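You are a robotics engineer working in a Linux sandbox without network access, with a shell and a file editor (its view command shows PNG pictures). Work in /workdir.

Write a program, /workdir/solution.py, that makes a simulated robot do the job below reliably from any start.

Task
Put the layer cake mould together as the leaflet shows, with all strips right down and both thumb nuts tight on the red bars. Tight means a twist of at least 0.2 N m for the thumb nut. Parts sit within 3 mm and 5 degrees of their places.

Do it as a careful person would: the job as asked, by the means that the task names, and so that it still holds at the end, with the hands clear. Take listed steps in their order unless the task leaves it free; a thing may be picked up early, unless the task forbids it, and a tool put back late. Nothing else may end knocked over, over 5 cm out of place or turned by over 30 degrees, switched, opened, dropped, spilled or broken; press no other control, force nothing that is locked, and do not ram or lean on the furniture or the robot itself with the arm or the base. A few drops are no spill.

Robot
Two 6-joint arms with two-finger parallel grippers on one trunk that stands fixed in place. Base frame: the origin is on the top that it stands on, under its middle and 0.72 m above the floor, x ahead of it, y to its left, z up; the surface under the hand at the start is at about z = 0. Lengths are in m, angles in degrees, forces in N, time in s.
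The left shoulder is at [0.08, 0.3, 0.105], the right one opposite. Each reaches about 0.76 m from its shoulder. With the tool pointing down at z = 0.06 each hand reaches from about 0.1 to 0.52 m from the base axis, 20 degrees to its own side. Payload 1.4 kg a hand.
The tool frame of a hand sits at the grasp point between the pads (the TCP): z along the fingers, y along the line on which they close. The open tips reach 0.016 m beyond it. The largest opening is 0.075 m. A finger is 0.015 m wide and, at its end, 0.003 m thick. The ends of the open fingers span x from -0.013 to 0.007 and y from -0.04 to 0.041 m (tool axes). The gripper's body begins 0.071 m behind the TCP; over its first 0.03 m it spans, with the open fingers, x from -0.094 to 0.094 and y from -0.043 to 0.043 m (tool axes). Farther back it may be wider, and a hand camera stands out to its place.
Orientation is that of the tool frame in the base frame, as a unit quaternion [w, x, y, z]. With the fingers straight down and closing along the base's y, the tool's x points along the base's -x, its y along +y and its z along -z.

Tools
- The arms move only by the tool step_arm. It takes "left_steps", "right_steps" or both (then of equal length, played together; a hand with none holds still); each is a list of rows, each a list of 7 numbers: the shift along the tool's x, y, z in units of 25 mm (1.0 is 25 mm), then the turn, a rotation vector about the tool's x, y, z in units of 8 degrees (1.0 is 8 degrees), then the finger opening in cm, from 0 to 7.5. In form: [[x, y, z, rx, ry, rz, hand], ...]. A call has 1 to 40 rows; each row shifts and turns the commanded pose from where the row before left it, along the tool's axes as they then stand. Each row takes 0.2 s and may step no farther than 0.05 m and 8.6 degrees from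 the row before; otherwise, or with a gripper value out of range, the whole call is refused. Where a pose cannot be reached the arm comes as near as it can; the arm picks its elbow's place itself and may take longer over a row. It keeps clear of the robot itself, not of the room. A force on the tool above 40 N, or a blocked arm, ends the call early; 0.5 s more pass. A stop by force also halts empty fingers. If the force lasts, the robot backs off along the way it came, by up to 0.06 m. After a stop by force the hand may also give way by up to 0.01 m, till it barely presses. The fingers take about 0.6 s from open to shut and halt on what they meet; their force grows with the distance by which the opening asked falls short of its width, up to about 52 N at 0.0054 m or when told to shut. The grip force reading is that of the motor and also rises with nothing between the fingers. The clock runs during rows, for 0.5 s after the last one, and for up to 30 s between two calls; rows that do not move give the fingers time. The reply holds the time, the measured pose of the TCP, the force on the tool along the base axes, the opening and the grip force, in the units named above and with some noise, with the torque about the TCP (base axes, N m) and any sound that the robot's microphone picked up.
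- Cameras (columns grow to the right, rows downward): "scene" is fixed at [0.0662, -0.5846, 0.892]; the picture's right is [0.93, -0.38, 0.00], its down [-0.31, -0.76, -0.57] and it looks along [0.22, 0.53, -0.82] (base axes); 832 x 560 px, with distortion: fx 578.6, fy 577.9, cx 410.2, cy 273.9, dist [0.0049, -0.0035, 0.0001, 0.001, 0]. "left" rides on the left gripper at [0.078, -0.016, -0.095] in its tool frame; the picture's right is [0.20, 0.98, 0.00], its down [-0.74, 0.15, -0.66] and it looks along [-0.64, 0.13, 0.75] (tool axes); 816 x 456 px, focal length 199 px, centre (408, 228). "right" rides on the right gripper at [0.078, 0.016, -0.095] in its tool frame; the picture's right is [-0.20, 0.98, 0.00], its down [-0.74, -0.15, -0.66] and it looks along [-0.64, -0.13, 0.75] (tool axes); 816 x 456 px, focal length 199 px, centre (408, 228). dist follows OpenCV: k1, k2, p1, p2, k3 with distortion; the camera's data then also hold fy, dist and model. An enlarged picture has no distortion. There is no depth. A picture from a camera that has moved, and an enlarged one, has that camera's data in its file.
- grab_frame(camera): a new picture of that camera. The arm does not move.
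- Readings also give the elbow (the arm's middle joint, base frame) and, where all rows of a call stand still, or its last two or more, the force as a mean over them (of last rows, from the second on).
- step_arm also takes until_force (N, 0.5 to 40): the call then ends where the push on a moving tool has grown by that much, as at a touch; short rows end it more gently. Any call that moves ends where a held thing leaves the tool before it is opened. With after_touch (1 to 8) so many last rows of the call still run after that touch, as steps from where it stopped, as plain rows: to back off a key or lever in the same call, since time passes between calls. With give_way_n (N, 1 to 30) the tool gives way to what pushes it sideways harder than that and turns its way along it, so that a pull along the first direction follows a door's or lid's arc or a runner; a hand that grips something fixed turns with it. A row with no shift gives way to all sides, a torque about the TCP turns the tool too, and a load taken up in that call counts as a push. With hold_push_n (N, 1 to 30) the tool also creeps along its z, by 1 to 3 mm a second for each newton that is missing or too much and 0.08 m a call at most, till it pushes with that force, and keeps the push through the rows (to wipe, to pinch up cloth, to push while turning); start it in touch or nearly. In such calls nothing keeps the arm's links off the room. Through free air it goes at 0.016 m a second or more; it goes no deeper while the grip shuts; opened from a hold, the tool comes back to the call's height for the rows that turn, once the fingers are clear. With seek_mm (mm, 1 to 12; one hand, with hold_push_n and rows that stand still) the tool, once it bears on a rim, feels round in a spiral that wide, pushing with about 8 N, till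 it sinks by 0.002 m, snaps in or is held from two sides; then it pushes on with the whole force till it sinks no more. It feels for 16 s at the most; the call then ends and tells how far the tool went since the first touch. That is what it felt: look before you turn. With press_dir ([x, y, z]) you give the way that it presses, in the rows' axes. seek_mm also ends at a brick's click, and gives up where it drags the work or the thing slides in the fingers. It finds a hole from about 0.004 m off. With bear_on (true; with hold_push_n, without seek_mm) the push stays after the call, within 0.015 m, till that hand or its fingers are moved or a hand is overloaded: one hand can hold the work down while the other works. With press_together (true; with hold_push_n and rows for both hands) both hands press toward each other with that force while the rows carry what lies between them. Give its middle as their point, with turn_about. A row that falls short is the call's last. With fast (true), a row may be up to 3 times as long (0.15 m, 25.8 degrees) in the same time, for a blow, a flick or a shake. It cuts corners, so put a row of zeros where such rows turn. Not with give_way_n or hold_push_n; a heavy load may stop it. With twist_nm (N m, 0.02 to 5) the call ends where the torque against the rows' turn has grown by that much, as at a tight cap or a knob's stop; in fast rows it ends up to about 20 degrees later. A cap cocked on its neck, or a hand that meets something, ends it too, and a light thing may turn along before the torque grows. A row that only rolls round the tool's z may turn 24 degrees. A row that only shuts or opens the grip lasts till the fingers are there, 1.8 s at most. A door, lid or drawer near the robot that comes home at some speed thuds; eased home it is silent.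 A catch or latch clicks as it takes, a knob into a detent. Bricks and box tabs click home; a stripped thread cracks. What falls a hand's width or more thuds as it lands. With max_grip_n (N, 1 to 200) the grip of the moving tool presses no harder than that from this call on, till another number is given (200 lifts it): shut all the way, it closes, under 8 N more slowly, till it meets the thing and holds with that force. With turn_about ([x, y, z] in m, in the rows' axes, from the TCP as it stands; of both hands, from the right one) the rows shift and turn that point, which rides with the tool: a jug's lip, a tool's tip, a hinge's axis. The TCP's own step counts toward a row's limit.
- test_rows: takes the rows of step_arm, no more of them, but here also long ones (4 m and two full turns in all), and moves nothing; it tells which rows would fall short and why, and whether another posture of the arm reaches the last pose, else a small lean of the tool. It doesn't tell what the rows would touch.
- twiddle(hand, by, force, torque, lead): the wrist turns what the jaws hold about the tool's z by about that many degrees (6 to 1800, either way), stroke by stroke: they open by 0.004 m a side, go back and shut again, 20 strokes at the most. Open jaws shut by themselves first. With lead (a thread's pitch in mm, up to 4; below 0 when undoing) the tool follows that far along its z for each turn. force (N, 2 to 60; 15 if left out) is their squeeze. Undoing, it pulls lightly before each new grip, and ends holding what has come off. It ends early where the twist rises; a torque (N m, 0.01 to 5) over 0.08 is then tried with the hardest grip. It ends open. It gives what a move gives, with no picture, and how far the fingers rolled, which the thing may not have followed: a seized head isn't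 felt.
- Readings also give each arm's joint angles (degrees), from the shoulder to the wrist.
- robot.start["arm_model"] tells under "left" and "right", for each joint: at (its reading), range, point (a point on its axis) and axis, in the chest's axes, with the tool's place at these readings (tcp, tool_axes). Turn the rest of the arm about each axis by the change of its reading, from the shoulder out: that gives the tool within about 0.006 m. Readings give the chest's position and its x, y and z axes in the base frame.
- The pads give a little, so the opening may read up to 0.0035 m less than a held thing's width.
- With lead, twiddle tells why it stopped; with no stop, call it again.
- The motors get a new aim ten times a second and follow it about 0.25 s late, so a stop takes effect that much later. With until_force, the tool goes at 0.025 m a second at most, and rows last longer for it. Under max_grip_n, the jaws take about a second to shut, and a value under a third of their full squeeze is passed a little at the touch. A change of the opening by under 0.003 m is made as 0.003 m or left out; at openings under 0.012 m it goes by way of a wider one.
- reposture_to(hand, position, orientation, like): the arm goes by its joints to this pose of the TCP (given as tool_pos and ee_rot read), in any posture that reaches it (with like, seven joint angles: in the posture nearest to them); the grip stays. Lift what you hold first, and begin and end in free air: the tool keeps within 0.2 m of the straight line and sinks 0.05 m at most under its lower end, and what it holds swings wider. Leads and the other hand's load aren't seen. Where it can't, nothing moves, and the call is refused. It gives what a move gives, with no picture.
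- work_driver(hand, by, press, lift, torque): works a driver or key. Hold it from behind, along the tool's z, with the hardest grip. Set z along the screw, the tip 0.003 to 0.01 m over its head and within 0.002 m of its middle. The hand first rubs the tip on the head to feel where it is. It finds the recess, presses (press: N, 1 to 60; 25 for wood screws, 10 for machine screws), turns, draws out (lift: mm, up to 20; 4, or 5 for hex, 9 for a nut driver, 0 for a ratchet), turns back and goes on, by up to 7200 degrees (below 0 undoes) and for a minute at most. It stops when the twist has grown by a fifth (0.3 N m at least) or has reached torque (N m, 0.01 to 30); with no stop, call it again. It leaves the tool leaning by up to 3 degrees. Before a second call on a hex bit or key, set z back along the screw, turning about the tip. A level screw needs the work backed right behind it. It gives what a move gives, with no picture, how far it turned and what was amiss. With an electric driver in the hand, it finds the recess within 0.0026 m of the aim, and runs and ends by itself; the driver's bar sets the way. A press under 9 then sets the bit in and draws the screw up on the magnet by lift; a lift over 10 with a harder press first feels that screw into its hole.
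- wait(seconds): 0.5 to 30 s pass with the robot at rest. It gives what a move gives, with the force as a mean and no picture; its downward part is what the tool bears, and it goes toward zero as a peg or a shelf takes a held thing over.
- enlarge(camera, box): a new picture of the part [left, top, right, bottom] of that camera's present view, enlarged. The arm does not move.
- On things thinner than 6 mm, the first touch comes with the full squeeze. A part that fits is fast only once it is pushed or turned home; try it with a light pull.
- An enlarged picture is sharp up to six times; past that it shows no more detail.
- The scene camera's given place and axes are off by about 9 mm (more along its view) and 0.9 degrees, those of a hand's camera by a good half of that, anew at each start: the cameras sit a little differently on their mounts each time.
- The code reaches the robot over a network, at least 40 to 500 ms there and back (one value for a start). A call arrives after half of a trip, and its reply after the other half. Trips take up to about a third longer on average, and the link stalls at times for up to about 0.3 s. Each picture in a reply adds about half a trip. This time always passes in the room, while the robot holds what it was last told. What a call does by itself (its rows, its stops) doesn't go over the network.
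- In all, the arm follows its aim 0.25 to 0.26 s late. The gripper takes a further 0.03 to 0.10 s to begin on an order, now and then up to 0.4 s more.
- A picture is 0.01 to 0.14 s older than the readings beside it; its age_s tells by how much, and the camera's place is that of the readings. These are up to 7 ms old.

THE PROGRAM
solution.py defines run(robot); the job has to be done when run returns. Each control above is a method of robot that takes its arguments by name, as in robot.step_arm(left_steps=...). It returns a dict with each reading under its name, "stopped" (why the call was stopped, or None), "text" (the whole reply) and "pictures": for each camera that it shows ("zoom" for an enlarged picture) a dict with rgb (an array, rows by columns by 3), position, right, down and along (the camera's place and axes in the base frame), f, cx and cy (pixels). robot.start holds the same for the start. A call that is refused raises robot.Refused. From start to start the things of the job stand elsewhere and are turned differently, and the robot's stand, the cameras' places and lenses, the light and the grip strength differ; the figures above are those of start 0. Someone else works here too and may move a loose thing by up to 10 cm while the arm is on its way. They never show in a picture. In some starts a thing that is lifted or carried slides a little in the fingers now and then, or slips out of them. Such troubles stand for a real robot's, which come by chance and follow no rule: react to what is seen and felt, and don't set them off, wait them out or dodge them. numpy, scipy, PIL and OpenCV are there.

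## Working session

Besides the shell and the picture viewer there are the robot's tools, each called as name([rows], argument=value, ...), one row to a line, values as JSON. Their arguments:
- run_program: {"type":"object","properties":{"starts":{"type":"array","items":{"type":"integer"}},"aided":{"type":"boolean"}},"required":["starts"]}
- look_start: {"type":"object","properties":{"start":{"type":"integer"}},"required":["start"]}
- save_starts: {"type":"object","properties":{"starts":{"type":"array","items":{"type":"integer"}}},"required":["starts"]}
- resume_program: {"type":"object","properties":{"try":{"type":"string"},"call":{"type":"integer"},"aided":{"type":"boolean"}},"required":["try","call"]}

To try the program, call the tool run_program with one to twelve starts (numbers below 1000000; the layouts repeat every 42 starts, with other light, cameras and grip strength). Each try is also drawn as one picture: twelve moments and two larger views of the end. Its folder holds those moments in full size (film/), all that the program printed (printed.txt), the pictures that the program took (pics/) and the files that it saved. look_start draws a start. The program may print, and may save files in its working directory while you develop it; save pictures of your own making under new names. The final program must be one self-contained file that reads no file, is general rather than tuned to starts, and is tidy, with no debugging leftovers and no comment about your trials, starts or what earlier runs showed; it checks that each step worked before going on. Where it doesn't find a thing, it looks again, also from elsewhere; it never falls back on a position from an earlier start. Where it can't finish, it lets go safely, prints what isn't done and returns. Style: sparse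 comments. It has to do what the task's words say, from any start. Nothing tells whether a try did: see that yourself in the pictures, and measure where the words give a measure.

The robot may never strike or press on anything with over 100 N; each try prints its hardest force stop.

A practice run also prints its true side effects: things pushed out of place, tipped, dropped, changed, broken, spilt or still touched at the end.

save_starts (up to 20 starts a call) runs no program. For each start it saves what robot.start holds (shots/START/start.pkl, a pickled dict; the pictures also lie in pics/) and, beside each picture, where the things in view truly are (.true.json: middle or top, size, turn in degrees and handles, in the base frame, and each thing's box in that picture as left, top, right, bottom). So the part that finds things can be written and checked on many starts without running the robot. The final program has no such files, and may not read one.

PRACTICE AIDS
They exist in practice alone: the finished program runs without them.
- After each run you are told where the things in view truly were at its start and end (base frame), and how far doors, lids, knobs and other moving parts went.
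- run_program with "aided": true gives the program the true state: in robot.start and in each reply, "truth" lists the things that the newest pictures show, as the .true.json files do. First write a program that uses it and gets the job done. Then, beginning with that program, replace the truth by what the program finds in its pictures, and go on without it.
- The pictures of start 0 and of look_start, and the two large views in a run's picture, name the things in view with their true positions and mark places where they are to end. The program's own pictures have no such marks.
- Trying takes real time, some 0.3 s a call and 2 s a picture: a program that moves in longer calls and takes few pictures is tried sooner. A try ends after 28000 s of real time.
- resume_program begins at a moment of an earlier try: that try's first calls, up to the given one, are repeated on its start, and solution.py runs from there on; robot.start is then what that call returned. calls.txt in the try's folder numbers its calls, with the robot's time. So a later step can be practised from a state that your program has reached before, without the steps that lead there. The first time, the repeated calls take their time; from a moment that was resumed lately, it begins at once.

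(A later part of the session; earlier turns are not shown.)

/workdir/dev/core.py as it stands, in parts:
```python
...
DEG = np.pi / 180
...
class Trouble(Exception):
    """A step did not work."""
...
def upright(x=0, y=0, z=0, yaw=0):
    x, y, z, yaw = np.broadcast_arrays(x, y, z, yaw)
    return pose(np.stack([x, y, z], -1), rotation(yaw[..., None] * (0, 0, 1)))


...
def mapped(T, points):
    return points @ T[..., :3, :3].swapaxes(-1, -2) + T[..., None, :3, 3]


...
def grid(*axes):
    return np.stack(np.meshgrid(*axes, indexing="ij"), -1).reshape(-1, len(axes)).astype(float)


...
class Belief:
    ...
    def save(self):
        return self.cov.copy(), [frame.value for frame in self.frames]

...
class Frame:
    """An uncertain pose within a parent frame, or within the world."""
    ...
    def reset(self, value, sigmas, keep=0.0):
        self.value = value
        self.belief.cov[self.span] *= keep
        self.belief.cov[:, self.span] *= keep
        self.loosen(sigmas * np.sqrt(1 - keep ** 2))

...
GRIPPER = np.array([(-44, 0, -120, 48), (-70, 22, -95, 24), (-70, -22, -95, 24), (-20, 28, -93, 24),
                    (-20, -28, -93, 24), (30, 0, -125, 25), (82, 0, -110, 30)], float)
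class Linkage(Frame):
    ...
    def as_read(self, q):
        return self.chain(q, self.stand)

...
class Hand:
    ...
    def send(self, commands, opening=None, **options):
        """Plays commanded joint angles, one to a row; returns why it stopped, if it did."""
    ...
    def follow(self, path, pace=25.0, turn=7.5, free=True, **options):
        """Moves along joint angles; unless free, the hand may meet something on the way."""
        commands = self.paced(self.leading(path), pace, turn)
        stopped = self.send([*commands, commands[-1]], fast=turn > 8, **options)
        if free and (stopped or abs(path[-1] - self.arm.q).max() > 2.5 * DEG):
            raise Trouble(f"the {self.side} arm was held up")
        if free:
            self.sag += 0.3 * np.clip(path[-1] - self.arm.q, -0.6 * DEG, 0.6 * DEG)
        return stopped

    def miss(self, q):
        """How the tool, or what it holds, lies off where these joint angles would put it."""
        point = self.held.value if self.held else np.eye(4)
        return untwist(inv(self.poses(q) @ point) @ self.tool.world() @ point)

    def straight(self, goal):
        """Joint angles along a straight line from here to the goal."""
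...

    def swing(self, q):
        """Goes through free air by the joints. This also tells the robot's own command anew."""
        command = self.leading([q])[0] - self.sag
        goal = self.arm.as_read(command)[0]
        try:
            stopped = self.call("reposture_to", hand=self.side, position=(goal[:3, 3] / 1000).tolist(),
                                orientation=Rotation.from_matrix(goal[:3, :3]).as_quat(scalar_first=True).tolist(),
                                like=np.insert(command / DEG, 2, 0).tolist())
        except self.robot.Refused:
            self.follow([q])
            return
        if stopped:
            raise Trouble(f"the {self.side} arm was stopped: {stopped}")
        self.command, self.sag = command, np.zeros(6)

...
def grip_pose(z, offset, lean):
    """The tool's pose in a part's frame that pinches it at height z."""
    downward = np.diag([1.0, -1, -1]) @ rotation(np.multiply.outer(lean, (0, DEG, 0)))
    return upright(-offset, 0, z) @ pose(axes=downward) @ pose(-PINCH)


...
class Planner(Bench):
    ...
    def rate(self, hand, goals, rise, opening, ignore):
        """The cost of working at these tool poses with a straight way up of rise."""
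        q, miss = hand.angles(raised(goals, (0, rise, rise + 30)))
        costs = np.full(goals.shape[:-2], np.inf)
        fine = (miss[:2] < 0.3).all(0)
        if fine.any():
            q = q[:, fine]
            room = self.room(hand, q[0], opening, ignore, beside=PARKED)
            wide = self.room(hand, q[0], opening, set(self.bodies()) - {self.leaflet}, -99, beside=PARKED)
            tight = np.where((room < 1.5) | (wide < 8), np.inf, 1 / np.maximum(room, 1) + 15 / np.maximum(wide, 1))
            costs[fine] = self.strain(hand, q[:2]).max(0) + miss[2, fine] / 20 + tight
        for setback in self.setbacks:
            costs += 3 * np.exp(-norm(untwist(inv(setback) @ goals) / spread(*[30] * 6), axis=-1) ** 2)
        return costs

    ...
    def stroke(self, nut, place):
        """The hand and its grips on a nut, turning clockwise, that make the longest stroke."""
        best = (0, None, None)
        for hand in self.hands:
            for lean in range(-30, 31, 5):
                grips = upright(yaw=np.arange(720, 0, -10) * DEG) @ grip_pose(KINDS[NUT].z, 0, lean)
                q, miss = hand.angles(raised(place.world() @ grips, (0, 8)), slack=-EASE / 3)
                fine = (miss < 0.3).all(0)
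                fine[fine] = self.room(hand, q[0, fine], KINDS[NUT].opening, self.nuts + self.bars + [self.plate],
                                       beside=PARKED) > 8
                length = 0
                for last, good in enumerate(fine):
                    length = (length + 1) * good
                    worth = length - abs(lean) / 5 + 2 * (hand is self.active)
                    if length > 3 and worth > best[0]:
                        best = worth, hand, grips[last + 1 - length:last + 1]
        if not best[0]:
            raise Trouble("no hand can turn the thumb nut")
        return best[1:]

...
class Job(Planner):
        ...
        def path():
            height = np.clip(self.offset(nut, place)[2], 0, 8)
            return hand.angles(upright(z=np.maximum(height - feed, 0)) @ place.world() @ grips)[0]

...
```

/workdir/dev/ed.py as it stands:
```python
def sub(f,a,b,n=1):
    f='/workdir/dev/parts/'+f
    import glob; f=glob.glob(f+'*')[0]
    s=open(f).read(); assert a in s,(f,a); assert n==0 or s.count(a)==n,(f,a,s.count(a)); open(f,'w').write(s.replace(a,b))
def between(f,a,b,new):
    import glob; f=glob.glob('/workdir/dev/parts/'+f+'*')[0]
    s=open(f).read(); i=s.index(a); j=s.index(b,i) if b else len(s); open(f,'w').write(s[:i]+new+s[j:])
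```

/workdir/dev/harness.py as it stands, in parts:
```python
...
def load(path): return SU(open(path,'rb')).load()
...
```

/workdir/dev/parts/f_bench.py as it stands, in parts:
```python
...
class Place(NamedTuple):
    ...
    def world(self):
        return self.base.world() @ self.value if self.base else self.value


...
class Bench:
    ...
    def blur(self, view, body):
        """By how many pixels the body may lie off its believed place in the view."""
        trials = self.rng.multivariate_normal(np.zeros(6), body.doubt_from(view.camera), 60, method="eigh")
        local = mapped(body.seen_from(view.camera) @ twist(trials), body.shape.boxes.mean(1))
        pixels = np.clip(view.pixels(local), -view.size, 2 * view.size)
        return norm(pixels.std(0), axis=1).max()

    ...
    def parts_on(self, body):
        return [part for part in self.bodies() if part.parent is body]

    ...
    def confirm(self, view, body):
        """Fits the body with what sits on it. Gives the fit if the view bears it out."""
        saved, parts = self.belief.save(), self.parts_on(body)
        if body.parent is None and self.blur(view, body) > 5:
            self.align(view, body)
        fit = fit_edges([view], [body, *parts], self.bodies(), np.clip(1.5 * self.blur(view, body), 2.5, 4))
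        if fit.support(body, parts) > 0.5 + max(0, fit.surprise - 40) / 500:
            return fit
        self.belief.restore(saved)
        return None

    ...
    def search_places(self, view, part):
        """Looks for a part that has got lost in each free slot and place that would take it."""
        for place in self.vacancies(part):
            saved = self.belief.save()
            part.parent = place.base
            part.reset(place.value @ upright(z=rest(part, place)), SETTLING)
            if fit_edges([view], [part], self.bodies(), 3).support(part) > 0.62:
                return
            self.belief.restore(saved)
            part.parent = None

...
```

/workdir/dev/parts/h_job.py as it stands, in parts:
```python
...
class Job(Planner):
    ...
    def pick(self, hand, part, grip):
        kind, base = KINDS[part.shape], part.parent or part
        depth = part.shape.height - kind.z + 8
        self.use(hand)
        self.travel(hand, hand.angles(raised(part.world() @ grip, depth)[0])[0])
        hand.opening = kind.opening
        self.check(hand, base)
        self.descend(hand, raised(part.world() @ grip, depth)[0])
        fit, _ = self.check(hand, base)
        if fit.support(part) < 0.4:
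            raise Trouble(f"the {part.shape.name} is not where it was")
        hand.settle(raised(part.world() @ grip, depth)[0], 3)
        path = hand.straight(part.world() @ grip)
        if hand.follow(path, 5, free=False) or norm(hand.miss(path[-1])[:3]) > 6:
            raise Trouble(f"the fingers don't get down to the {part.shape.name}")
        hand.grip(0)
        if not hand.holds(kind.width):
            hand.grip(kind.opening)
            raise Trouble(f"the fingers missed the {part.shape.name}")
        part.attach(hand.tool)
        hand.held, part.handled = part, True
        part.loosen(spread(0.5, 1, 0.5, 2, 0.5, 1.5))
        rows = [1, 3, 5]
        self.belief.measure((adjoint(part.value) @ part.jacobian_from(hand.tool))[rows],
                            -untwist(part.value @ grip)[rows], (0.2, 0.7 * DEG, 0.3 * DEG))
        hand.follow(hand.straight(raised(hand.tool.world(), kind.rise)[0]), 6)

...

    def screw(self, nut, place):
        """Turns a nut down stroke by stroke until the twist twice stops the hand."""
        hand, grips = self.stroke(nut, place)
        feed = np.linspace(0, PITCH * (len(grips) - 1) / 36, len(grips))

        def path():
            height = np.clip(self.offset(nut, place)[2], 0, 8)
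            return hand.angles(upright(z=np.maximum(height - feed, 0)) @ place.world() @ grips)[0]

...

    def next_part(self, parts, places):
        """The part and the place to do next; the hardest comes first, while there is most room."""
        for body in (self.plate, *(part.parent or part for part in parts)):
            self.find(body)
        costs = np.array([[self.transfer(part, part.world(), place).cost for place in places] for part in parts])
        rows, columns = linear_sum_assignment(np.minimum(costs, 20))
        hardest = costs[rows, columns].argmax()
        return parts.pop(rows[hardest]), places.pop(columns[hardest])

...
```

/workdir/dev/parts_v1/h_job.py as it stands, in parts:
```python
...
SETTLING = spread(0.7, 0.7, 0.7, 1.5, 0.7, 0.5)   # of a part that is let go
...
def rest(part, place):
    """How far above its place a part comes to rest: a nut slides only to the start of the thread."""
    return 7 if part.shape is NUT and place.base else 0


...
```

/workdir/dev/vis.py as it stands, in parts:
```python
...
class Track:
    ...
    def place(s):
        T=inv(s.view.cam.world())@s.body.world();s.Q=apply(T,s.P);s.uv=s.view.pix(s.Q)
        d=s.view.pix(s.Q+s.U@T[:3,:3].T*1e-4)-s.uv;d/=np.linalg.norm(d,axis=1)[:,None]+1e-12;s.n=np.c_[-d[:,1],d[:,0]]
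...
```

```bash
cd /workdir/dev; sed -n 50,85p parts/f_bench.py; ls /workdir/runs | tail -15; grep -E "stroke|inspected|PRINT|TEXT" /workdir/runs/035_start14/log.txt | cut -c1-220 | tail -50
```

```text
        return [body for body in self.loose + self.longs + self.crosses if body.known()]

    def view(self, camera, box=None, picture=None):
        if picture is None and box is None:
            picture = self.robot.grab_frame(camera=camera.name)["pictures"][camera.name]
        elif picture is None:
            picture = self.robot.enlarge(camera=camera.name, box=box)["pictures"]["zoom"]
        view = View(camera, picture)
        ball = np.vstack([circle(1, 0, 8), circle(0.7, 0.7, 6), circle(0.7, -0.7, 6)])
        for hand in self.hands:
            if camera is hand.camera:
                view.hide(mapped(hand.tool.world(), grid((-80, 5), (-62, 62), (-72, -100))))
            else:
                for centre, radius in zip(*hand.spheres(hand.arm.q)):
                    view.hide(centre + 0.9 * radius * ball)
        return view

    def hide_fingers(self, view):
        for hand in self.hands:
            for points in hand.finger_points(hand.gap):
                view.hide(mapped(hand.tool.world(), points))
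        return view

    def blur(self, view, body):
        """By how many pixels the body may lie off its believed place in the view."""
        trials = self.rng.multivariate_normal(np.zeros(6), body.doubt_from(view.camera), 60, method="eigh")
        local = mapped(body.seen_from(view.camera) @ twist(trials), body.shape.boxes.mean(1))
        pixels = np.clip(view.pixels(local), -view.size, 2 * view.size)
        return norm(pixels.std(0), axis=1).max()

    def align(self, view, body):
        cov = 2 * body.doubt_from(view.camera)
        errors = view.best_match(body.shape, body.world(), cov, self.rng)
        self.belief.measure(body.jacobian_from(view.camera), errors, spread(2, 2, 2, 1, 1, 1))

    def parts_on(self, body):
033_start7
034_start1
034_start14
035_start14
035_start17
035_start18
035_start19
035_start21
035_start22
035_start23
035_start24
035_start25
035_start26
035_start5
035_start7
[  90  139.6] PRINT Once more: the long strip has slid in the fingers
[ 338  526.6] PRINT Once more: the clamp bar has slid in the fingers
[ 420  651.5] plan stroke right 14 lean 30
[ 429  665.4] stroke thumb nut off [ 0.21 -0.04  7.41 -0.15  0.03 -0.22] F [-5.4 -1.7 -0.6] gap 43.8 truth [0.487, -0.077, 0.078] -43.0 0 [0.07, 0.086]
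[ 435  679.1] stroke thumb nut off [ 0.24 -0.02  6.99 -0.43  0.02 -0.22] F [5.6 2.1 2.5] gap 44.0 truth [0.487, -0.077, 0.078] -173.0 0 [0.07, 0.086]
[ 441  693.2] stroke thumb nut off [ 0.27  0.    6.5  -0.64  0.03 -0.21] F [-4.5 -0.2 -0.8] gap 44.0 truth [0.487, -0.077, 0.078] 58.0 0 [0.07, 0.086]
[ 446  704.0] stroke thumb nut off [ 0.3   0.03  5.89 -0.96  0.02 -0.21] F [-9.4 -2.9 -3.3] gap 44.2 truth [0.487, -0.077, 0.077] -69.0 0 [0.069, 0.085]
[ 451  715.3] stroke thumb nut off [ 0.3   0.06  5.35 -1.25  0.05 -0.2 ] F [-3.1 -1.1 -0.2] gap 44.0 truth [0.487, -0.077, 0.077] 165.0 0 [0.069, 0.085]
[ 457  728.7] stroke thumb nut off [ 0.26  0.09  4.85 -1.48  0.04 -0.2 ] F [-7.8 -1.6 -2.1] gap 44.0 truth [0.487, -0.077, 0.076] 34.0 0 [0.068, 0.084]
[ 462  739.6] stroke thumb nut off [ 0.24  0.11  4.32 -1.64  0.06 -0.2 ] F [-5.6 -0.5 -0.6] gap 44.2 truth [0.487, -0.077, 0.076] -102.0 0 [0.068, 0.084]
[ 468  753.0] stroke thumb nut off [ 0.26  0.1   3.98 -1.6   0.06 -0.19] F [-12.1  -2.7  -3.4] gap 44.2 truth [0.487, -0.077, 0.075] 124.0 0 [0.067, 0.083]
[ 473  764.3] stroke thumb nut off [ 0.2   0.1   3.3  -1.72  0.09 -0.19] F [-5.  -0.3 -0.8] gap 44.2 truth [0.487, -0.077, 0.075] -11.0 0 [0.067, 0.083]
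[ 479  778.3] stroke thumb nut off [ 0.24  0.08  2.9  -1.83  0.06 -0.19] F [-12.9  -2.6  -4.2] gap 44.2 truth [0.487, -0.077, 0.074] -146.0 0 [0.066, 0.082]
[ 484  789.1] stroke thumb nut off [ 0.21  0.08  2.38 -1.9   0.07 -0.18] F [-5.6 -0.9 -1.2] gap 44.2 truth [0.487, -0.077, 0.074] 79.0 0 [0.066, 0.082]
[ 490  802.8] stroke thumb nut off [ 0.2   0.06  1.97 -1.93  0.1  -0.18] F [5.8 2.4 3.5] gap 44.4 truth [0.487, -0.077, 0.073] -55.0 0 [0.065, 0.081]
[ 495  814.0] stroke thumb nut off [ 0.21  0.04  1.74 -1.94  0.12 -0.18] F [-13.2  -3.2  -3.9] gap 44.2 truth [0.487, -0.077, 0.073] 168.0 0 [0.065, 0.081]
[ 500  825.8] stroke thumb nut off [ 0.18  0.04  0.93 -1.93  0.25 -0.19] F [-5.8 -1.3 -1.2] gap 44.0 truth [0.487, -0.077, 0.072] 34.0 0 [0.064, 0.08]
[ 503  833.0] TEXT step_arm stopped in row 9 (right hand): the torque grew by the amount asked; the commanded pose is now the measured one []
[ 507  837.1] stroke thumb nut off [ 0.16 -0.01  0.69 -1.88  0.21 -0.18] F [-6.3 -1.7 -1.4] gap 44.2 truth [0.487, -0.077, 0.072] -24.0 0 [0.064, 0.08]
[ 513  854.1] stroke thumb nut off [ 0.09 -0.02  0.47 -1.88  0.13 -0.18] F [-5.9 -1.6 -0.9] gap 43.8 truth [0.486, -0.077, 0.072] -149.0 0 [0.064, 0.08]
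[ 518  865.1] stroke thumb nut off [ 0.06 -0.06  0.12 -1.82  0.05 -0.18] F [-8.7 -2.4 -2.7] gap 44.0 truth [0.486, -0.077, 0.071] 77.0 0 [0.063, 0.079]
[ 525  881.2] stroke thumb nut off [ 0.02 -0.13 -0.19 -1.79  0.1  -0.18] F [-2.9 -0.9  0.4] gap 44.2 truth [0.486, -0.077, 0.071] -57.0 0 [0.063, 0.079]
[ 528  889.7] TEXT step_arm stopped in row 8 (right hand): the torque grew by the amount asked; the commanded pose is now the measured one []
[ 532  893.9] stroke thumb nut off [ 0.   -0.14 -0.3  -1.8   0.11 -0.18] F [1.5 1.5 2. ] gap 44.4 truth [0.486, -0.077, 0.071] -103.0 0 [0.063, 0.079]
[ 534  897.5] TEXT step_arm stopped in row 3 (right hand): the torque grew by the amount asked; the commanded pose is now the measured one []
[ 568  944.0] plan stroke left 23 lean 5
[ 577  958.4] stroke thumb nut off [ 0.07  0.05  6.71 -0.04  0.25  0.16] F [ 3.2 -4.5  2.2] gap 44.0 truth [0.312, -0.057, 0.078] 57.0 0 [0.07, 0.086]
[ 582  973.6] stroke thumb nut off [ 0.04  0.03  6.12 -0.2   0.25  0.17] F [ 3.9 -5.1  1.9] gap 43.8 truth [0.312, -0.057, 0.078] -162.0 0 [0.07, 0.086]
[ 587  987.8] stroke thumb nut off [ 0.01  0.01  5.33 -0.38  0.25  0.17] F [ 3.3 -4.7  2.3] gap 44.4 truth [0.312, -0.057, 0.077] -21.0 0 [0.069, 0.085]
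[ 592 1002.9] stroke thumb nut off [ 0.01 -0.03  4.63 -0.65  0.34  0.18] F [ 4.2 -5.   2.1] gap 44.0 truth [0.312, -0.057, 0.076] 125.0 0 [0.068, 0.084]
[ 597 1019.2] stroke thumb nut off [ 0.01 -0.07  3.93 -0.89  0.44  0.18] F [ 4.6 -5.   2.4] gap 44.0 truth [0.312, -0.057, 0.075] -98.0 0 [0.067, 0.083]
[ 602 1033.5] stroke thumb nut off [ 0.03 -0.15  3.28 -1.14  0.56  0.18] F [ 4.5 -5.3  1.3] gap 44.0 truth [0.312, -0.057, 0.075] 37.0 0 [0.067, 0.083]
[ 607 1049.0] stroke thumb nut off [ 0.   -0.23  2.44 -1.34  0.62  0.18] F [ 4.4 -7.1  2.1] gap 44.0 truth [0.312, -0.057, 0.074] 172.0 0 [0.066, 0.082]
[ 612 1063.4] stroke thumb nut off [ 0.01 -0.28  1.54 -1.57  0.58  0.18] F [ 3.6 -5.9  1.2] gap 44.0 truth [0.312, -0.057, 0.073] -54.0 0 [0.065, 0.081]
[ 617 1077.8] stroke thumb nut off [-0.03 -0.36  0.85 -1.72  0.61  0.18] F [ 3.9 -5.2  2. ] gap 44.0 truth [0.311, -0.057, 0.072] 82.0 0 [0.064, 0.08]
[ 622 1092.5] stroke thumb nut off [-0.05 -0.43  0.14 -1.88  0.56  0.19] F [ 4.  -4.5  1.1] gap 44.0 truth [0.311, -0.057, 0.071] -143.0 0 [0.063, 0.079]
[ 624 1103.8] TEXT step_arm stopped in row 30 (left hand): the torque grew by the amount asked; the commanded pose is now the measured one []
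[ 628 1110.2] stroke thumb nut off [-0.06 -0.45 -0.58 -2.    0.5   0.19] F [-0.2 -0.2 -1.2] gap 44.0 truth [0.311, -0.057, 0.071] 0.0 0 [0.063, 0.079]
[ 631 1116.9] TEXT step_arm stopped in row 4 (left hand): the torque grew by the amount asked; the commanded pose is now the measured one []
[ 649 1141.2] inspected 0.86 long strip off [ 0.27 -0.61 -0.55 -0.89  0.18 -0.2 ] F [ 1.  -1.6 -0.4] gap 44.2 truth [0.391, -0.134, 0.031] 173.0 0 [0.009, 0.053]
[ 649 1141.2] inspected 0.87 long strip off [ 0.17 -0.16 -0.46 -0.06  0.06 -0.17] F [ 1.  -1.6 -0.4] gap 44.2 truth [0.396, -0.089, 0.031] -7.0 0 [0.009, 0.053]
[ 649 1141.2] inspected 0.81 long strip off [ 0.15 -0.05 -0.52  0.13 -0.01 -0.04] F [ 1.  -1.6 -0.4] gap 44.2 truth [0.401, -0.044, 0.031] -7.0 0 [0.009, 0.053]
[ 649 1141.2] inspected 0.85 long strip off [ 0.42 -0.59 -0.55  0.08  0.05 -0.09] F [ 1.  -1.6 -0.4] gap 44.2 truth [0.406, 0.0, 0.031] -7.0 0 [0.009, 0.053]
[ 649 1141.2] inspected 0.75 cross strip off [-0.57  0.76 -0.96 -0.1  -0.12  0.14] F [ 1.  -1.6 -0.4] gap 44.2 truth [0.453, -0.073, 0.033] 84.0 0 [0.013, 0.053]
[ 649 1141.2] inspected 0.78 cross strip off [-0.45 -0.1  -0.69 -0.38 -0.07  0.28] F [ 1.  -1.6 -0.4] gap 44.2 truth [0.399, -0.067, 0.033] 84.0 0 [0.013, 0.053]
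[ 649 1141.2] inspected 0.80 cross strip off [-0.55 -0.74 -0.9   0.24 -0.01  0.21] F [ 1.  -1.6 -0.4] gap 44.2 truth [0.344, -0.061, 0.033] 84.0 0 [0.013, 0.053]
[ 649 1141.2] inspected 0.81 clamp bar off [-0.62 -0.46 -0.23  0.59  1.14  3.74] F [ 1.  -1.6 -0.4] gap 44.2 truth [0.487, -0.077, 0.055] -91.0 0 [0.047, 0.063]
[ 649 1141.2] inspected 0.79 clamp bar off [-0.47 -0.84 -0.65 -1.1   0.12 -0.22] F [ 1.  -1.6 -0.4] gap 44.2 truth [0.312, -0.057, 0.055] -97.0 0 [0.047, 0.063]
[ 649 1141.2] inspected 0.75 thumb nut off [-0.31 -0.62 -1.01 -0.88  0.17 -0.17] F [ 1.  -1.6 -0.4] gap 44.2 truth [0.486, -0.077, 0.071] -107.0 0 [0.063, 0.079]
[ 649 1141.2] inspected 0.81 thumb nut off [ 0.3  -0.31 -0.74 -0.96 -0.02  0.24] F [ 1.  -1.6 -0.4] gap 44.2 truth [0.311, -0.057, 0.071] -6.0 0 [0.063, 0.079]
```

```bash
cd /workdir/dev; grep -E "stroke|inspected|PRINT|TEXT" /workdir/runs/035_start25/log.txt | cut -c1-220 | tail -62
```

```text
[ 177  272.9] PRINT Once more: the cross strip holder is not where it was
[ 196  304.3] PRINT Once more: the fingers don't get down to the cross strip
[ 277  430.5] TEXT step_arm None ["right hand out of reach, approached as far as the arm can: row 3 (row 3: the arm would meet the robot's body; short by 0.008 m and 2.0 degrees)"]
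[ 277  430.5] PRINT Once more: the right arm was held up
[ 283  437.9] TEXT step_arm None ["right hand out of reach, approached as far as the arm can: row 6 (row 6: the arm would meet the robot's body; short by 0.009 m and 0.0 degrees)"]
[ 283  437.9] PRINT Once more: the right arm was held up
[ 286  442.2] PRINT Once more: the right arm was held up
[ 292  449.6] TEXT step_arm None ["right hand out of reach, approached as far as the arm can: row 6 (row 6: the arm would meet the robot's body; short by 0.006 m and 0.0 degrees)"]
[ 294  451.1] TEXT step_arm None ["right hand out of reach, approached as far as the arm can: row 1 (row 1: the arm would meet the robot's body; short by 0.004 m and 1.0 degrees)"]
[ 294  451.1] PRINT Once more: the fingers don't get down to the cross strip
[ 297  455.3] PRINT Once more: the right arm was held up
[ 443  678.5] plan stroke left 15 lean 25
[ 452  692.2] stroke thumb nut off [ 0.01  0.06  7.34 -0.32  0.11  0.1 ] F [-9.2  7.3 -3.9] gap 44.0 truth [0.488, 0.064, 0.078] -72.0 0 [0.07, 0.086]
[ 458  705.7] stroke thumb nut off [ 0.02  0.03  6.88 -0.48  0.41  0.09] F [-9.1  7.1 -3.4] gap 44.0 truth [0.488, 0.064, 0.078] 145.0 0 [0.07, 0.086]
[ 463  716.8] stroke thumb nut off [ 0.02 -0.    6.37 -0.59  0.65  0.09] F [-8.5  8.4 -4.1] gap 44.0 truth [0.488, 0.064, 0.077] 9.0 0 [0.069, 0.085]
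[ 468  728.2] stroke thumb nut off [ 0.02 -0.02  5.94 -0.7   0.86  0.09] F [ 0.3  1.5 -0.4] gap 44.0 truth [0.488, 0.064, 0.077] -126.0 0 [0.069, 0.085]
[ 473  739.3] stroke thumb nut off [ 0.01 -0.03  5.41 -0.8   1.02  0.09] F [-10.5   7.8  -5.1] gap 44.0 truth [0.488, 0.064, 0.076] 98.0 0 [0.068, 0.084]
[ 478  750.3] stroke thumb nut off [-0.01 -0.09  4.99 -0.85  1.15  0.09] F [ 1.3  0.7 -0.3] gap 44.0 truth [0.488, 0.064, 0.076] -35.0 0 [0.068, 0.084]
[ 483  761.8] stroke thumb nut off [-0.03 -0.11  4.45 -0.89  1.25  0.09] F [ 2.7 -1.7  0.7] gap 44.0 truth [0.488, 0.064, 0.076] -172.0 0 [0.068, 0.084]
[ 488  773.0] stroke thumb nut off [-0.05 -0.13  4.01 -0.92  1.33  0.09] F [-9.1  8.7 -4.2] gap 44.0 truth [0.488, 0.064, 0.075] 55.0 0 [0.067, 0.083]
[ 493  784.0] stroke thumb nut off [-0.1  -0.14  3.54 -0.95  1.38  0.09] F [-6.4  6.2 -3.4] gap 44.0 truth [0.488, 0.064, 0.075] -82.0 0 [0.067, 0.083]
[ 498  795.2] stroke thumb nut off [-0.15 -0.17  3.18 -0.91  1.44  0.09] F [-6.3  6.2 -2.7] gap 44.0 truth [0.488, 0.064, 0.074] 143.0 0 [0.066, 0.082]
[ 503  806.4] stroke thumb nut off [-0.19 -0.19  2.68 -0.88  1.5   0.09] F [-6.9  6.5 -3.7] gap 44.0 truth [0.488, 0.064, 0.074] 8.0 0 [0.066, 0.082]
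[ 508  817.4] stroke thumb nut off [-0.22 -0.21  2.25 -0.84  1.54  0.09] F [-8.   6.6 -3.5] gap 44.0 truth [0.488, 0.064, 0.073] -128.0 0 [0.065, 0.081]
[ 513  828.5] stroke thumb nut off [-0.26 -0.23  1.86 -0.84  1.53  0.09] F [-10.3   8.3  -4.5] gap 44.0 truth [0.488, 0.064, 0.073] 98.0 0 [0.065, 0.081]
[ 518  839.4] stroke thumb nut off [-0.31 -0.26  1.47 -0.83  1.55  0.09] F [-6.9  6.9 -2.8] gap 44.0 truth [0.488, 0.065, 0.072] -37.0 0 [0.064, 0.08]
[ 523  850.5] stroke thumb nut off [-0.34 -0.29  1.07 -0.82  1.59  0.09] F [-9.3  7.9 -3.2] gap 44.0 truth [0.488, 0.065, 0.072] -172.0 0 [0.064, 0.08]
[ 528  861.8] stroke thumb nut off [-0.39 -0.32  0.66 -0.84  1.61  0.09] F [-6.9  7.3 -3.4] gap 44.0 truth [0.488, 0.065, 0.071] 55.0 0 [0.063, 0.079]
[ 533  872.8] stroke thumb nut off [-0.41 -0.43  0.08 -0.8   1.66  0.09] F [-6.2  6.4 -3.5] gap 44.0 truth [0.488, 0.065, 0.071] -80.0 0 [0.063, 0.079]
[ 535  878.8] TEXT step_arm stopped in row 7 (left hand): the torque grew by the amount asked; the commanded pose is now the measured one []
[ 539  882.8] stroke thumb nut off [-0.45 -0.46  0.06 -0.76  1.71  0.09] F [-6.4  6.3 -2.9] gap 44.0 truth [0.488, 0.065, 0.071] -120.0 0 [0.063, 0.079]
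[ 541  886.1] TEXT step_arm stopped in row 3 (left hand): the torque grew by the amount asked; the commanded pose is now the measured one []
[ 574  932.9] plan stroke left 24 lean 0
[ 583  946.8] stroke thumb nut off [-0.2   0.01  6.96 -0.24  0.14  0.05] F [ 3.4 -3.4  1.6] gap 44.0 truth [0.319, 0.015, 0.078] -96.0 0 [0.07, 0.086]
[ 588  961.5] stroke thumb nut off [-0.19 -0.03  6.24 -0.26  0.14  0.05] F [ 4.  -4.   1.3] gap 44.0 truth [0.319, 0.015, 0.078] 39.0 0 [0.07, 0.086]
[ 593  976.3] stroke thumb nut off [-0.17 -0.1   5.35 -0.27  0.02  0.05] F [ 4.9 -2.8  1.2] gap 44.0 truth [0.319, 0.015, 0.077] 174.0 0 [0.069, 0.085]
[ 598  991.3] stroke thumb nut off [-0.16 -0.16  4.6  -0.12 -0.05  0.06] F [ 3.8 -3.   1. ] gap 44.0 truth [0.319, 0.015, 0.076] -51.0 0 [0.068, 0.084]
[ 603 1006.0] stroke thumb nut off [-0.16 -0.2   3.76  0.06 -0.21  0.06] F [ 3.5 -3.8  1.5] gap 44.0 truth [0.319, 0.015, 0.075] 84.0 0 [0.067, 0.083]
[ 608 1021.2] stroke thumb nut off [-0.15 -0.24  3.04  0.26 -0.33  0.06] F [ 4.2 -2.   1.4] gap 44.0 truth [0.319, 0.015, 0.074] -141.0 0 [0.066, 0.082]
[ 613 1035.9] stroke thumb nut off [-0.14 -0.31  2.55  0.5  -0.44  0.06] F [ 4.5 -3.3  0.9] gap 44.0 truth [0.319, 0.015, 0.074] -6.0 0 [0.066, 0.082]
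[ 618 1050.8] stroke thumb nut off [-0.1  -0.31  1.74  0.68 -0.51  0.06] F [ 4.9 -3.6  1.8] gap 44.0 truth [0.319, 0.015, 0.073] 129.0 0 [0.065, 0.081]
[ 623 1065.6] stroke thumb nut off [-0.11 -0.32  0.94  0.84 -0.48  0.06] F [ 5.2 -3.1  1.7] gap 44.0 truth [0.319, 0.015, 0.072] -96.0 0 [0.064, 0.08]
[ 628 1080.3] stroke thumb nut off [-0.12 -0.33  0.43  0.98 -0.49  0.06] F [ 5.  -3.1  1.7] gap 44.0 truth [0.319, 0.015, 0.071] 39.0 0 [0.063, 0.079]
[ 630 1089.0] TEXT step_arm stopped in row 25 (left hand): the torque grew by the amount asked; the commanded pose is now the measured one []
[ 634 1094.8] stroke thumb nut off [-0.12 -0.3  -0.21  1.07 -0.51  0.06] F [ 2.8 -2.8  1.8] gap 44.0 truth [0.319, 0.015, 0.071] -130.0 0 [0.063, 0.079]
[ 637 1101.5] TEXT step_arm stopped in row 4 (left hand): the torque grew by the amount asked; the commanded pose is now the measured one []
[ 655 1126.1] inspected 0.81 long strip off [ 0.09  0.32  0.26  0.04  0.19 -0.05] F [2.  0.1 3. ] gap 38.1 truth [0.422, -0.024, 0.031] 16.0 0 [0.009, 0.053]
[ 655 1126.1] inspected 0.85 long strip off [ 0.61  0.16 -0.4   0.03  0.06 -0.14] F [2.  0.1 3. ] gap 38.1 truth [0.41, 0.019, 0.031] -164.0 0 [0.009, 0.053]
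[ 655 1126.1] inspected 0.85 long strip off [ 0.75  0.5  -0.44  0.49  0.    0.01] F [2.  0.1 3. ] gap 38.1 truth [0.398, 0.062, 0.031] -164.0 0 [0.009, 0.053]
[ 655 1126.1] inspected 0.85 long strip off [ 1.08 -0.3  -0.6  -0.04  0.17 -0.18] F [2.  0.1 3. ] gap 38.1 truth [0.385, 0.105, 0.031] -164.0 0 [0.009, 0.053]
[ 655 1126.1] inspected 0.80 cross strip off [-0.14  0.42 -0.86 -0.35  0.02 -0.16] F [2.  0.1 3. ] gap 38.1 truth [0.457, 0.056, 0.033] -74.0 0 [0.013, 0.053]
[ 655 1126.1] inspected 0.78 cross strip off [-0.06 -0.58 -0.79 -0.2  -0.07 -0.12] F [2.  0.1 3. ] gap 38.1 truth [0.404, 0.04, 0.033] -74.0 0 [0.013, 0.053]
[ 655 1126.1] inspected 0.83 cross strip off [ 0.35 -1.18 -0.68  0.29 -0.22 -0.03] F [2.  0.1 3. ] gap 38.1 truth [0.351, 0.025, 0.033] -74.0 0 [0.013, 0.053]
[ 655 1126.1] inspected 0.80 clamp bar off [-0.51  1.09 -0.47  0.03  0.99  3.49] F [2.  0.1 3. ] gap 38.1 truth [0.487, 0.065, 0.055] -69.0 0 [0.047, 0.063]
[ 655 1126.1] inspected 0.80 clamp bar off [-0.07 -0.01 -0.25 -1.81  0.13 -0.63] F [2.  0.1 3. ] gap 38.1 truth [0.319, 0.015, 0.055] 106.0 0 [0.047, 0.063]
[ 655 1126.1] inspected 0.85 thumb nut off [-0.15 -0.15 -0.65  0.01  1.21  0.1 ] F [2.  0.1 3. ] gap 38.1 truth [0.488, 0.065, 0.071] -121.0 0 [0.063, 0.079]
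[ 655 1126.1] inspected 0.85 thumb nut off [ 0.52 -0.07 -0.47  0.55 -1.39  0.04] F [2.  0.1 3. ] gap 38.1 truth [0.319, 0.015, 0.071] -135.0 0 [0.063, 0.079]
```

```bash
cd /workdir/runs/035_start25; ls *.pkl; sed -n '/^\[ 268/,/^\[ 300/p' log.txt | grep -v confirm | cut -c1-200 | head -50
```

```text
state0039.pkl
state0070.pkl
state0105.pkl
state0138.pkl
state0171.pkl
state0177.pkl
state0179.pkl
state0196.pkl
state0198.pkl
state0231.pkl
state0270.pkl
state0277.pkl
state0279.pkl
state0283.pkl
state0285.pkl
state0286.pkl
state0288.pkl
state0294.pkl
state0296.pkl
state0297.pkl
state0299.pkl
state0338.pkl
state0373.pkl
state0410.pkl
state0443.pkl
state0544.pkl
state0574.pkl
[ 268  419.5]   follow left miss [ 0.19 -0.16 -0.    0.19  0.13  0.06] [ 0.24  1.2   0.93  0.04 -0.11 -0.11] F [-0.6  0.7 -1.8] gap 20.1
[ 270  419.5]   track cross strip moved [-0.03  0.08 -0.08  0.1   0.01 -0.02] 0.82/179 0.58/184
[ 270  419.5] released cross strip off [-0.03  0.36 -0.23 -0.44  0.02 -0.03] F [-0.6  0.7 -1.8] gap 20.1 truth [0.404, 0.04, 0.033] -74.0 0 [0.013, 0.053]
[ 270  419.5] SNAPSHOT install
[ 270  419.5] plan cross strip 1.66 right lean 20 [-4.92  0.   41.04] to base plate [-56.   0.  13.]
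[ 271  423.3]   follow left miss [ 0.05  0.04 -0.31  0.51 -0.03  0.02] [-0.16  0.95  1.16 -0.18 -0.16  0.01] F [-6.9  4.1 -2.9] gap 20.1
[ 272  424.9]   swing left [-30. -25. 113.  75.  90.   0.] miss [-0.1   0.11 -0.13  0.05 -0.2   0.4 ] sag [0. 0. 0. 0. 0. 0.]
[ 273  426.1]   follow left miss [ 0.2   0.19 -0.16 -0.06  0.2  -0.1 ] [ 1.   -0.05  0.01  0.15  0.03 -0.3 ] F [ 0.4 -1.2 -2. ] gap 20.1
[ 274  427.5]   swing right [ 35.48 -43.97 132.15  78.    76.95 -47.84] miss [ 0.08  0.02 -0.07  0.22  0.15  0.46] sag [0. 0. 0. 0. 0. 0.]
[ 275  428.7]   follow right miss [-0.42  0.74 -0.12  0.12 -0.25 -0.54] [-0.39  0.49 -0.76  0.56 -0.33 -0.01] F [1.5 0.  1. ] gap 75.0
[ 277  430.5] TEXT step_arm None ["right hand out of reach, approached as far as the arm can: row 3 (row 3: the arm would meet the robot's body; short by 0.008 m and 2.0 degrees)"]
[ 277  430.5] PRINT Once more: the right arm was held up
[ 277  430.5] SNAPSHOT recover
[ 279  433.0] SNAPSHOT install
[ 279  433.0] plan cross strip 1.76 right lean 20 [-4.92  0.   41.04] to base plate [-56.   0.  13.]
[ 280  434.4]   swing right [ 36.03 -44.64 132.6   78.    77.51 -47.33] miss [ 0.2   0.26  0.09 -0.21  0.06  0.26] sag [0. 0. 0. 0. 0. 0.]
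[ 281  435.5]   follow right miss [-0.14 -0.33  0.11 -0.21 -0.14 -0.13] [ 0.41  0.41  0.03 -0.27  0.37  0.09] F [-0.8 -0.6  2.6] gap 19.8
[ 283  437.9] TEXT step_arm None ["right hand out of reach, approached as far as the arm can: row 6 (row 6: the arm would meet the robot's body; short by 0.009 m and 0.0 degrees)"]
[ 283  437.9] PRINT Once more: the right arm was held up
[ 283  437.9] SNAPSHOT recover
[ 285  440.1] SNAPSHOT install
[ 285  440.1] plan cross strip 2.87 right lean 20 [-4.92  0.   41.04] to base plate [-56.   0.  13.]
[ 286  442.2] PRINT Once more: the right arm was held up
[ 286  442.2] SNAPSHOT recover
[ 288  444.5] SNAPSHOT install
[ 288  444.5] plan cross strip 2.87 right lean 20 [-4.92  0.   41.04] to base plate [-56.   0.  13.]
[ 289  446.0]   swing right [ 36.12 -44.79 132.69  78.    77.63 -47.2 ] miss [ 0.14 -0.39  0.03 -0.16 -0.1  -0.19] sag [0. 0. 0. 0. 0. 0.]
[ 290  447.1]   follow right miss [-0.19  0.29 -0.23 -0.09  0.15  0.2 ] [ 0.31  1.33  0.49 -0.18 -0.11 -0.37] F [ 2.  -1.2  2.6] gap 19.8
[ 292  449.6] TEXT step_arm None ["right hand out of reach, approached as far as the arm can: row 6 (row 6: the arm would meet the robot's body; short by 0.006 m and 0.0 degrees)"]
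[ 292  449.6]   follow right miss [-0.41  0.59  1.38 -1.41 -0.09 -0.32] [-2.85  0.75 -6.49  0.36 -0.23 -0.23] F [2.  0.4 2.4] gap 19.8
[ 293  449.6]   settle right [-2.06  1.43 -5.69  0.31 -0.19 -0.4 ]
[ 294  451.1] TEXT step_arm None ["right hand out of reach, approached as far as the arm can: row 1 (row 1: the arm would meet the robot's body; short by 0.004 m and 1.0 degrees)"]
[ 294  451.1]   follow right miss [-0.37  0.82  5.39 -5.74 -0.08 -0.09] [ -8.49   1.49 -23.47   0.28  -0.18  -0.4 ] F [2.4 1.  2.7] gap 19.8
[ 294  451.1] PRINT Once more: the fingers don't get down to the cross strip
[ 294  451.1] SNAPSHOT recover
[ 296  453.5] SNAPSHOT install
[ 296  453.5] plan cross strip 3.31 left lean 15 [48.85  0.   41.43] to base plate [-56.   0.  13.]
[ 297  455.3] PRINT Once more: the right arm was held up
[ 297  455.3] SNAPSHOT recover
[ 299  457.5] SNAPSHOT install
[ 299  457.5] plan cross strip 3.31 left lean 15 [48.85  0.   41.43] to base plate [-56.   0.  13.]
[ 300  459.6]   swing right [-30. -25. 113.  75.  90.   0.] miss [-0.48 -0.23 -0.   -0.17 -0.22 -1.3 ] sag [0. 0. 0. 0. 0. 0.]
```

```bash
cd /workdir/tmp; cat > s1.py <<'E'
import sys; sys.path.insert(0,'/workdir/dev')
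import harness as H
from core import *
np.set_printoptions(precision=1,suppress=True,linewidth=200)
for n in ('0277','0283','0294'):
    job=H.load('/workdir/runs/035_start25/state%s.pkl'%n)
    h=job.hands[1];q=h.arm.q
    tool,axes,pts=h.arm.as_read(q)
    print(q/DEG,'tool',tool[:3,3],tool[:3,0],tool[:3,2]);print(pts)
    c=mapped(tool,GRIPPER[:,:3]);print(np.c_[c,GRIPPER[:,3],norm(c[:,:2]-h.arm.stand[:2,3],axis=1)-GRIPPER[:,3]])
    a,b=pts[1],pts[2];t=np.clip((c-a)@(b-a)/norm(b-a)**2,0,1);print('upper arm',norm(c-a-t[:,None]*(b-a),axis=1)-GRIPPER[:,3])
    print('pole',norm(c[:,:2],axis=1)-GRIPPER[:,3])
E
python s1.py; cat p2.py; cat /workdir/runs/035_start25/calls.txt | sed -n 275,280p | cut -c1-200
```

```text
[ 31.7 -41.  134.7  78.2  73.9 -53.1] tool [ 141.5 -235.2  103.5] [-0.1 -0.9 -0.3] [-0.   0.3 -1. ]
[[  59.9 -300.    64. ]
 [  76.9 -289.5  104.9]
 [ -70.5 -380.5  304.2]
 [ 140.8 -250.   348.3]
 [ 183.  -224.   280.7]
 [ 148.7 -233.7  241.5]]
[[ 148.3 -230.3  231.    48.    64.6]
 [ 127.6 -196.5  216.3   24.    99.7]
 [ 171.5 -199.3  214.    24.   126.3]
 [ 117.8 -243.   199.5   24.    57.2]
 [ 173.6 -246.5  196.6   24.   101.7]
 [ 142.9 -302.1  213.3   25.    58. ]
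 [ 138.6 -346.9  183.2   30.    61.6]]
upper arm [104.6 127.8 146.3  84.3 116.   92.6  76.1]
pole [225.9 210.3 238.9 246.1 277.5 309.2 343.5]
[ 30.  -41.8 141.   73.9  72.6 -55.3] tool [ 138.8 -236.8   77.1] [-0.1 -0.9 -0.3] [-0.   0.3 -0.9]
[[  59.9 -300.    64. ]
 [  77.2 -290.   104.9]
 [ -75.2 -378.   301.7]
 [ 142.5 -252.2  321.9]
 [ 184.2 -228.3  253.1]
 [ 148.5 -236.7  214.9]]
[[ 147.9 -233.1  204.5   48.    62.5]
 [ 126.6 -199.5  190.5   24.    96.7]
 [ 170.5 -201.7  187.4   24.   123.9]
 [ 117.  -245.9  173.4   24.    54.7]
 [ 172.8 -248.8  169.5   24.    99.9]
 [ 142.9 -304.8  186.1   25.    58.1]
 [ 138.4 -349.3  155.7   30.    62.7]]
upper arm [ 86.  109.9 128.6  65.7  98.5  76.8  66.7]
pole [228.1 212.3 240.1 248.3 278.9 311.6 345.7]
[ 30.9 -41.5 141.8  72.7  72.7 -54.8] tool [ 139.3 -234.8   73.2] [-0.1 -0.9 -0.3] [-0.1  0.3 -0.9]
[[  59.9 -300.    64. ]
 [  77.  -289.7  104.9]
 [ -73.1 -379.5  302.7]
 [ 143.  -250.2  318. ]
 [ 184.4 -225.5  249.4]
 [ 148.9 -234.5  211.1]]
[[ 148.3 -231.   200.7   48.    64.2]
 [ 126.8 -197.5  186.6   24.    98.4]
 [ 170.6 -199.4  183.6   24.   125.6]
 [ 117.5 -244.   169.5   24.    56.3]
 [ 173.3 -246.5  165.6   24.   101.4]
 [ 143.8 -302.7  182.3   25.    59. ]
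 [ 139.7 -347.3  151.9   30.    62.7]]
upper arm [ 84.6 108.9 128.   64.4  97.7  75.1  65.3]
pole [226.5 210.7 238.5 246.8 277.3 310.1 344.3]
from d1 import *
import sys
def world(i,rng=None):
    r=R();r.start=pickle.load(open(f'/workdir/shots/{i}/start.pkl','rb'));B=Planner(r);tr=truth(i)
    for sh in (PLATE,LONG_RACK,CROSS_RACK,BAR,NUT,LEAFLET):
        for b,t in zip([b for b in B.loose if b.shape is sh],[t for t in tr if t['name']==NAMES[sh]]):
            b.value=upright(t['centre'][0]*1e3,t['centre'][1]*1e3,0,t['yaw']*DEG)
            if sh is LEAFLET: b.value=upright(t['centre'][0]*1e3,t['centre'][1]*1e3,0,((t['yaw']+180)%180-90)*DEG)@upright(-96.5)
    if not B.leaflet.known(): B.leaflet.value=upright(600,B.plate.value[1,3])
    B.overview=B.view(B.scene,picture=r.start['pictures']['scene'])
    for h in B.hands:
        h.arm.q=PARKED.copy()
        if rng: h.arm.value=np.r_[rng.normal(size=6)*[2,1.2,1.5,3,.5,3],np.zeros(6)]*DEG
    return B
def lean(G): return np.arcsin(np.hypot(*G[:2,2]))/DEG
if __name__=='__main__':
  for i in eval(sys.argv[1]):
    B=world(i);s=f'{i:2d} ';t0=time.time()
    for parts in (B.longs,B.crosses,B.bars,B.nuts):
        parts=[p for p in parts if p.known()];places=list(B.places[parts[0].shape]) if parts else [];s+='||'
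        while parts:
            costs=np.array([[B.transfer(p,p.world(),pl).cost for pl in places] for p in parts])
            rows,cols=linear_sum_assignment(np.minimum(costs,20));h=costs[rows,cols].argmax()
            part,place=parts.pop(rows[h]),places.pop(cols[h])
            for k in range(3):
                try: m=B.plan(part,place)
                except Trouble: s+=' ***';part.parent,part.value=place;break
                s+=' %.1f%s%.0f'%(m.cost,m.hand.side[0],lean(m.grip));part.parent,part.value=m.place
                if m.place.base is place.base and norm(m.place.value[:3,3]-place.value[:3,3])<1: break
                s+='>'
            if part.shape is NUT:
                try: h,G=B.stroke(part,place);s+='(%s %d %.0f)'%(h.side[0],len(G),lean(G[0]))
                except Trouble: s+='(***)'
    print(s,'%.0f'%(time.time()-t0),flush=True)
275 428.7 s step_arm
276 428.9 s grab_frame
277 430.5 s step_arm
278 431.6 s step_arm
279 433.0 s step_arm
280 434.4 s reposture_to
```

```bash
cd /workdir/dev; cat > /tmp/e.py <<'E'
from ed import *
# confirm threshold
sub('f','''        saved, parts = self.belief.save(), self.parts_on(body)
        if body.parent is None and self.blur(view, body) > 5:''','''        saved, parts, blur = self.belief.save(), self.parts_on(body), self.blur(view, body)
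        if body.parent is None and blur > 5:''')
sub('f','''> 0.5 + max(0, fit.surprise - 40) / 500:''','''> np.interp(blur, (2, 10), (0.4, 0.5)) + max(0, fit.surprise - 40) / 500:''')
sub('f','''part.reset(place.value @ upright(z=rest(part, place)), SETTLING)''','''part.reset(place.value @ upright(z=rest(part, place)), SETTLING * (4, 1, 1, 1, 1, 1))''')
# own shoulder
sub('g','''            tight = np.where(''','''            body = mapped(goals[fine], GRIPPER[:, :3])[..., :2] - hand.arm.stand[:2, 3]
            wide = np.minimum(wide, (norm(body, axis=-1) - GRIPPER[:, 3]).min(-1) - 62)   # its own shoulder
            tight = np.where(''')
sub('g','''grip_pose(KINDS[NUT].z, 0, lean)''','''grip_pose(8 + abs(lean) / 15, 0, lean)''')
sub('e','''            raise Trouble(f"the {self.side} arm was held up")
        if free:''','''            raise Trouble(stopped or f"the {self.side} arm was held up")
        if free:''')
sub('e','''    def swing(self, q):''','''    def reach(self, goal):
        """Goes straight to the goal, making up for a joint that sticks; tells if it got there."""
        path = self.straight(goal)
        stopped = self.follow(path, 5, free=False)
        if not stopped and 4 < norm(self.miss(path[-1])[:3]) < 10:
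            stopped = self.send([self.command + 0.7 * (path[-1] - self.arm.q)] * 2)
        return not stopped and norm(self.miss(path[-1])[:3]) < 6

    def swing(self, q):''')
sub('h','''        path = hand.straight(part.world() @ grip)
        if hand.follow(path, 5, free=False) or norm(hand.miss(path[-1])[:3]) > 6:
''','''        if not hand.reach(part.world() @ grip):
''')
between('h','    def screw(self','    def next_part','''    def straighten(self, bar, place):
        """Turns a bar that lies askew back by shutting the fingers on it as it ought to lie."""
        grips = grip_pose(KINDS[BAR].z, *grid((-45, 45), range(-30, 31, 10)).T)
        goals = np.concatenate(place.world() @ KINDS[BAR].turns[:, None] @ grips)
        costs = np.array([self.rate(hand, goals, 20, 46, [bar, self.plate]) for hand in self.hands])
        side, best = np.unravel_index(costs.argmin(), costs.shape)
        hand, goal = self.hands[side], Frame.within(self.plate, goals[best])
''')
E
sed -n '/def screw/,/def next_part/p' parts/h_job.py > /tmp/screw_old.txt; echo
```

```text
(no output)
```

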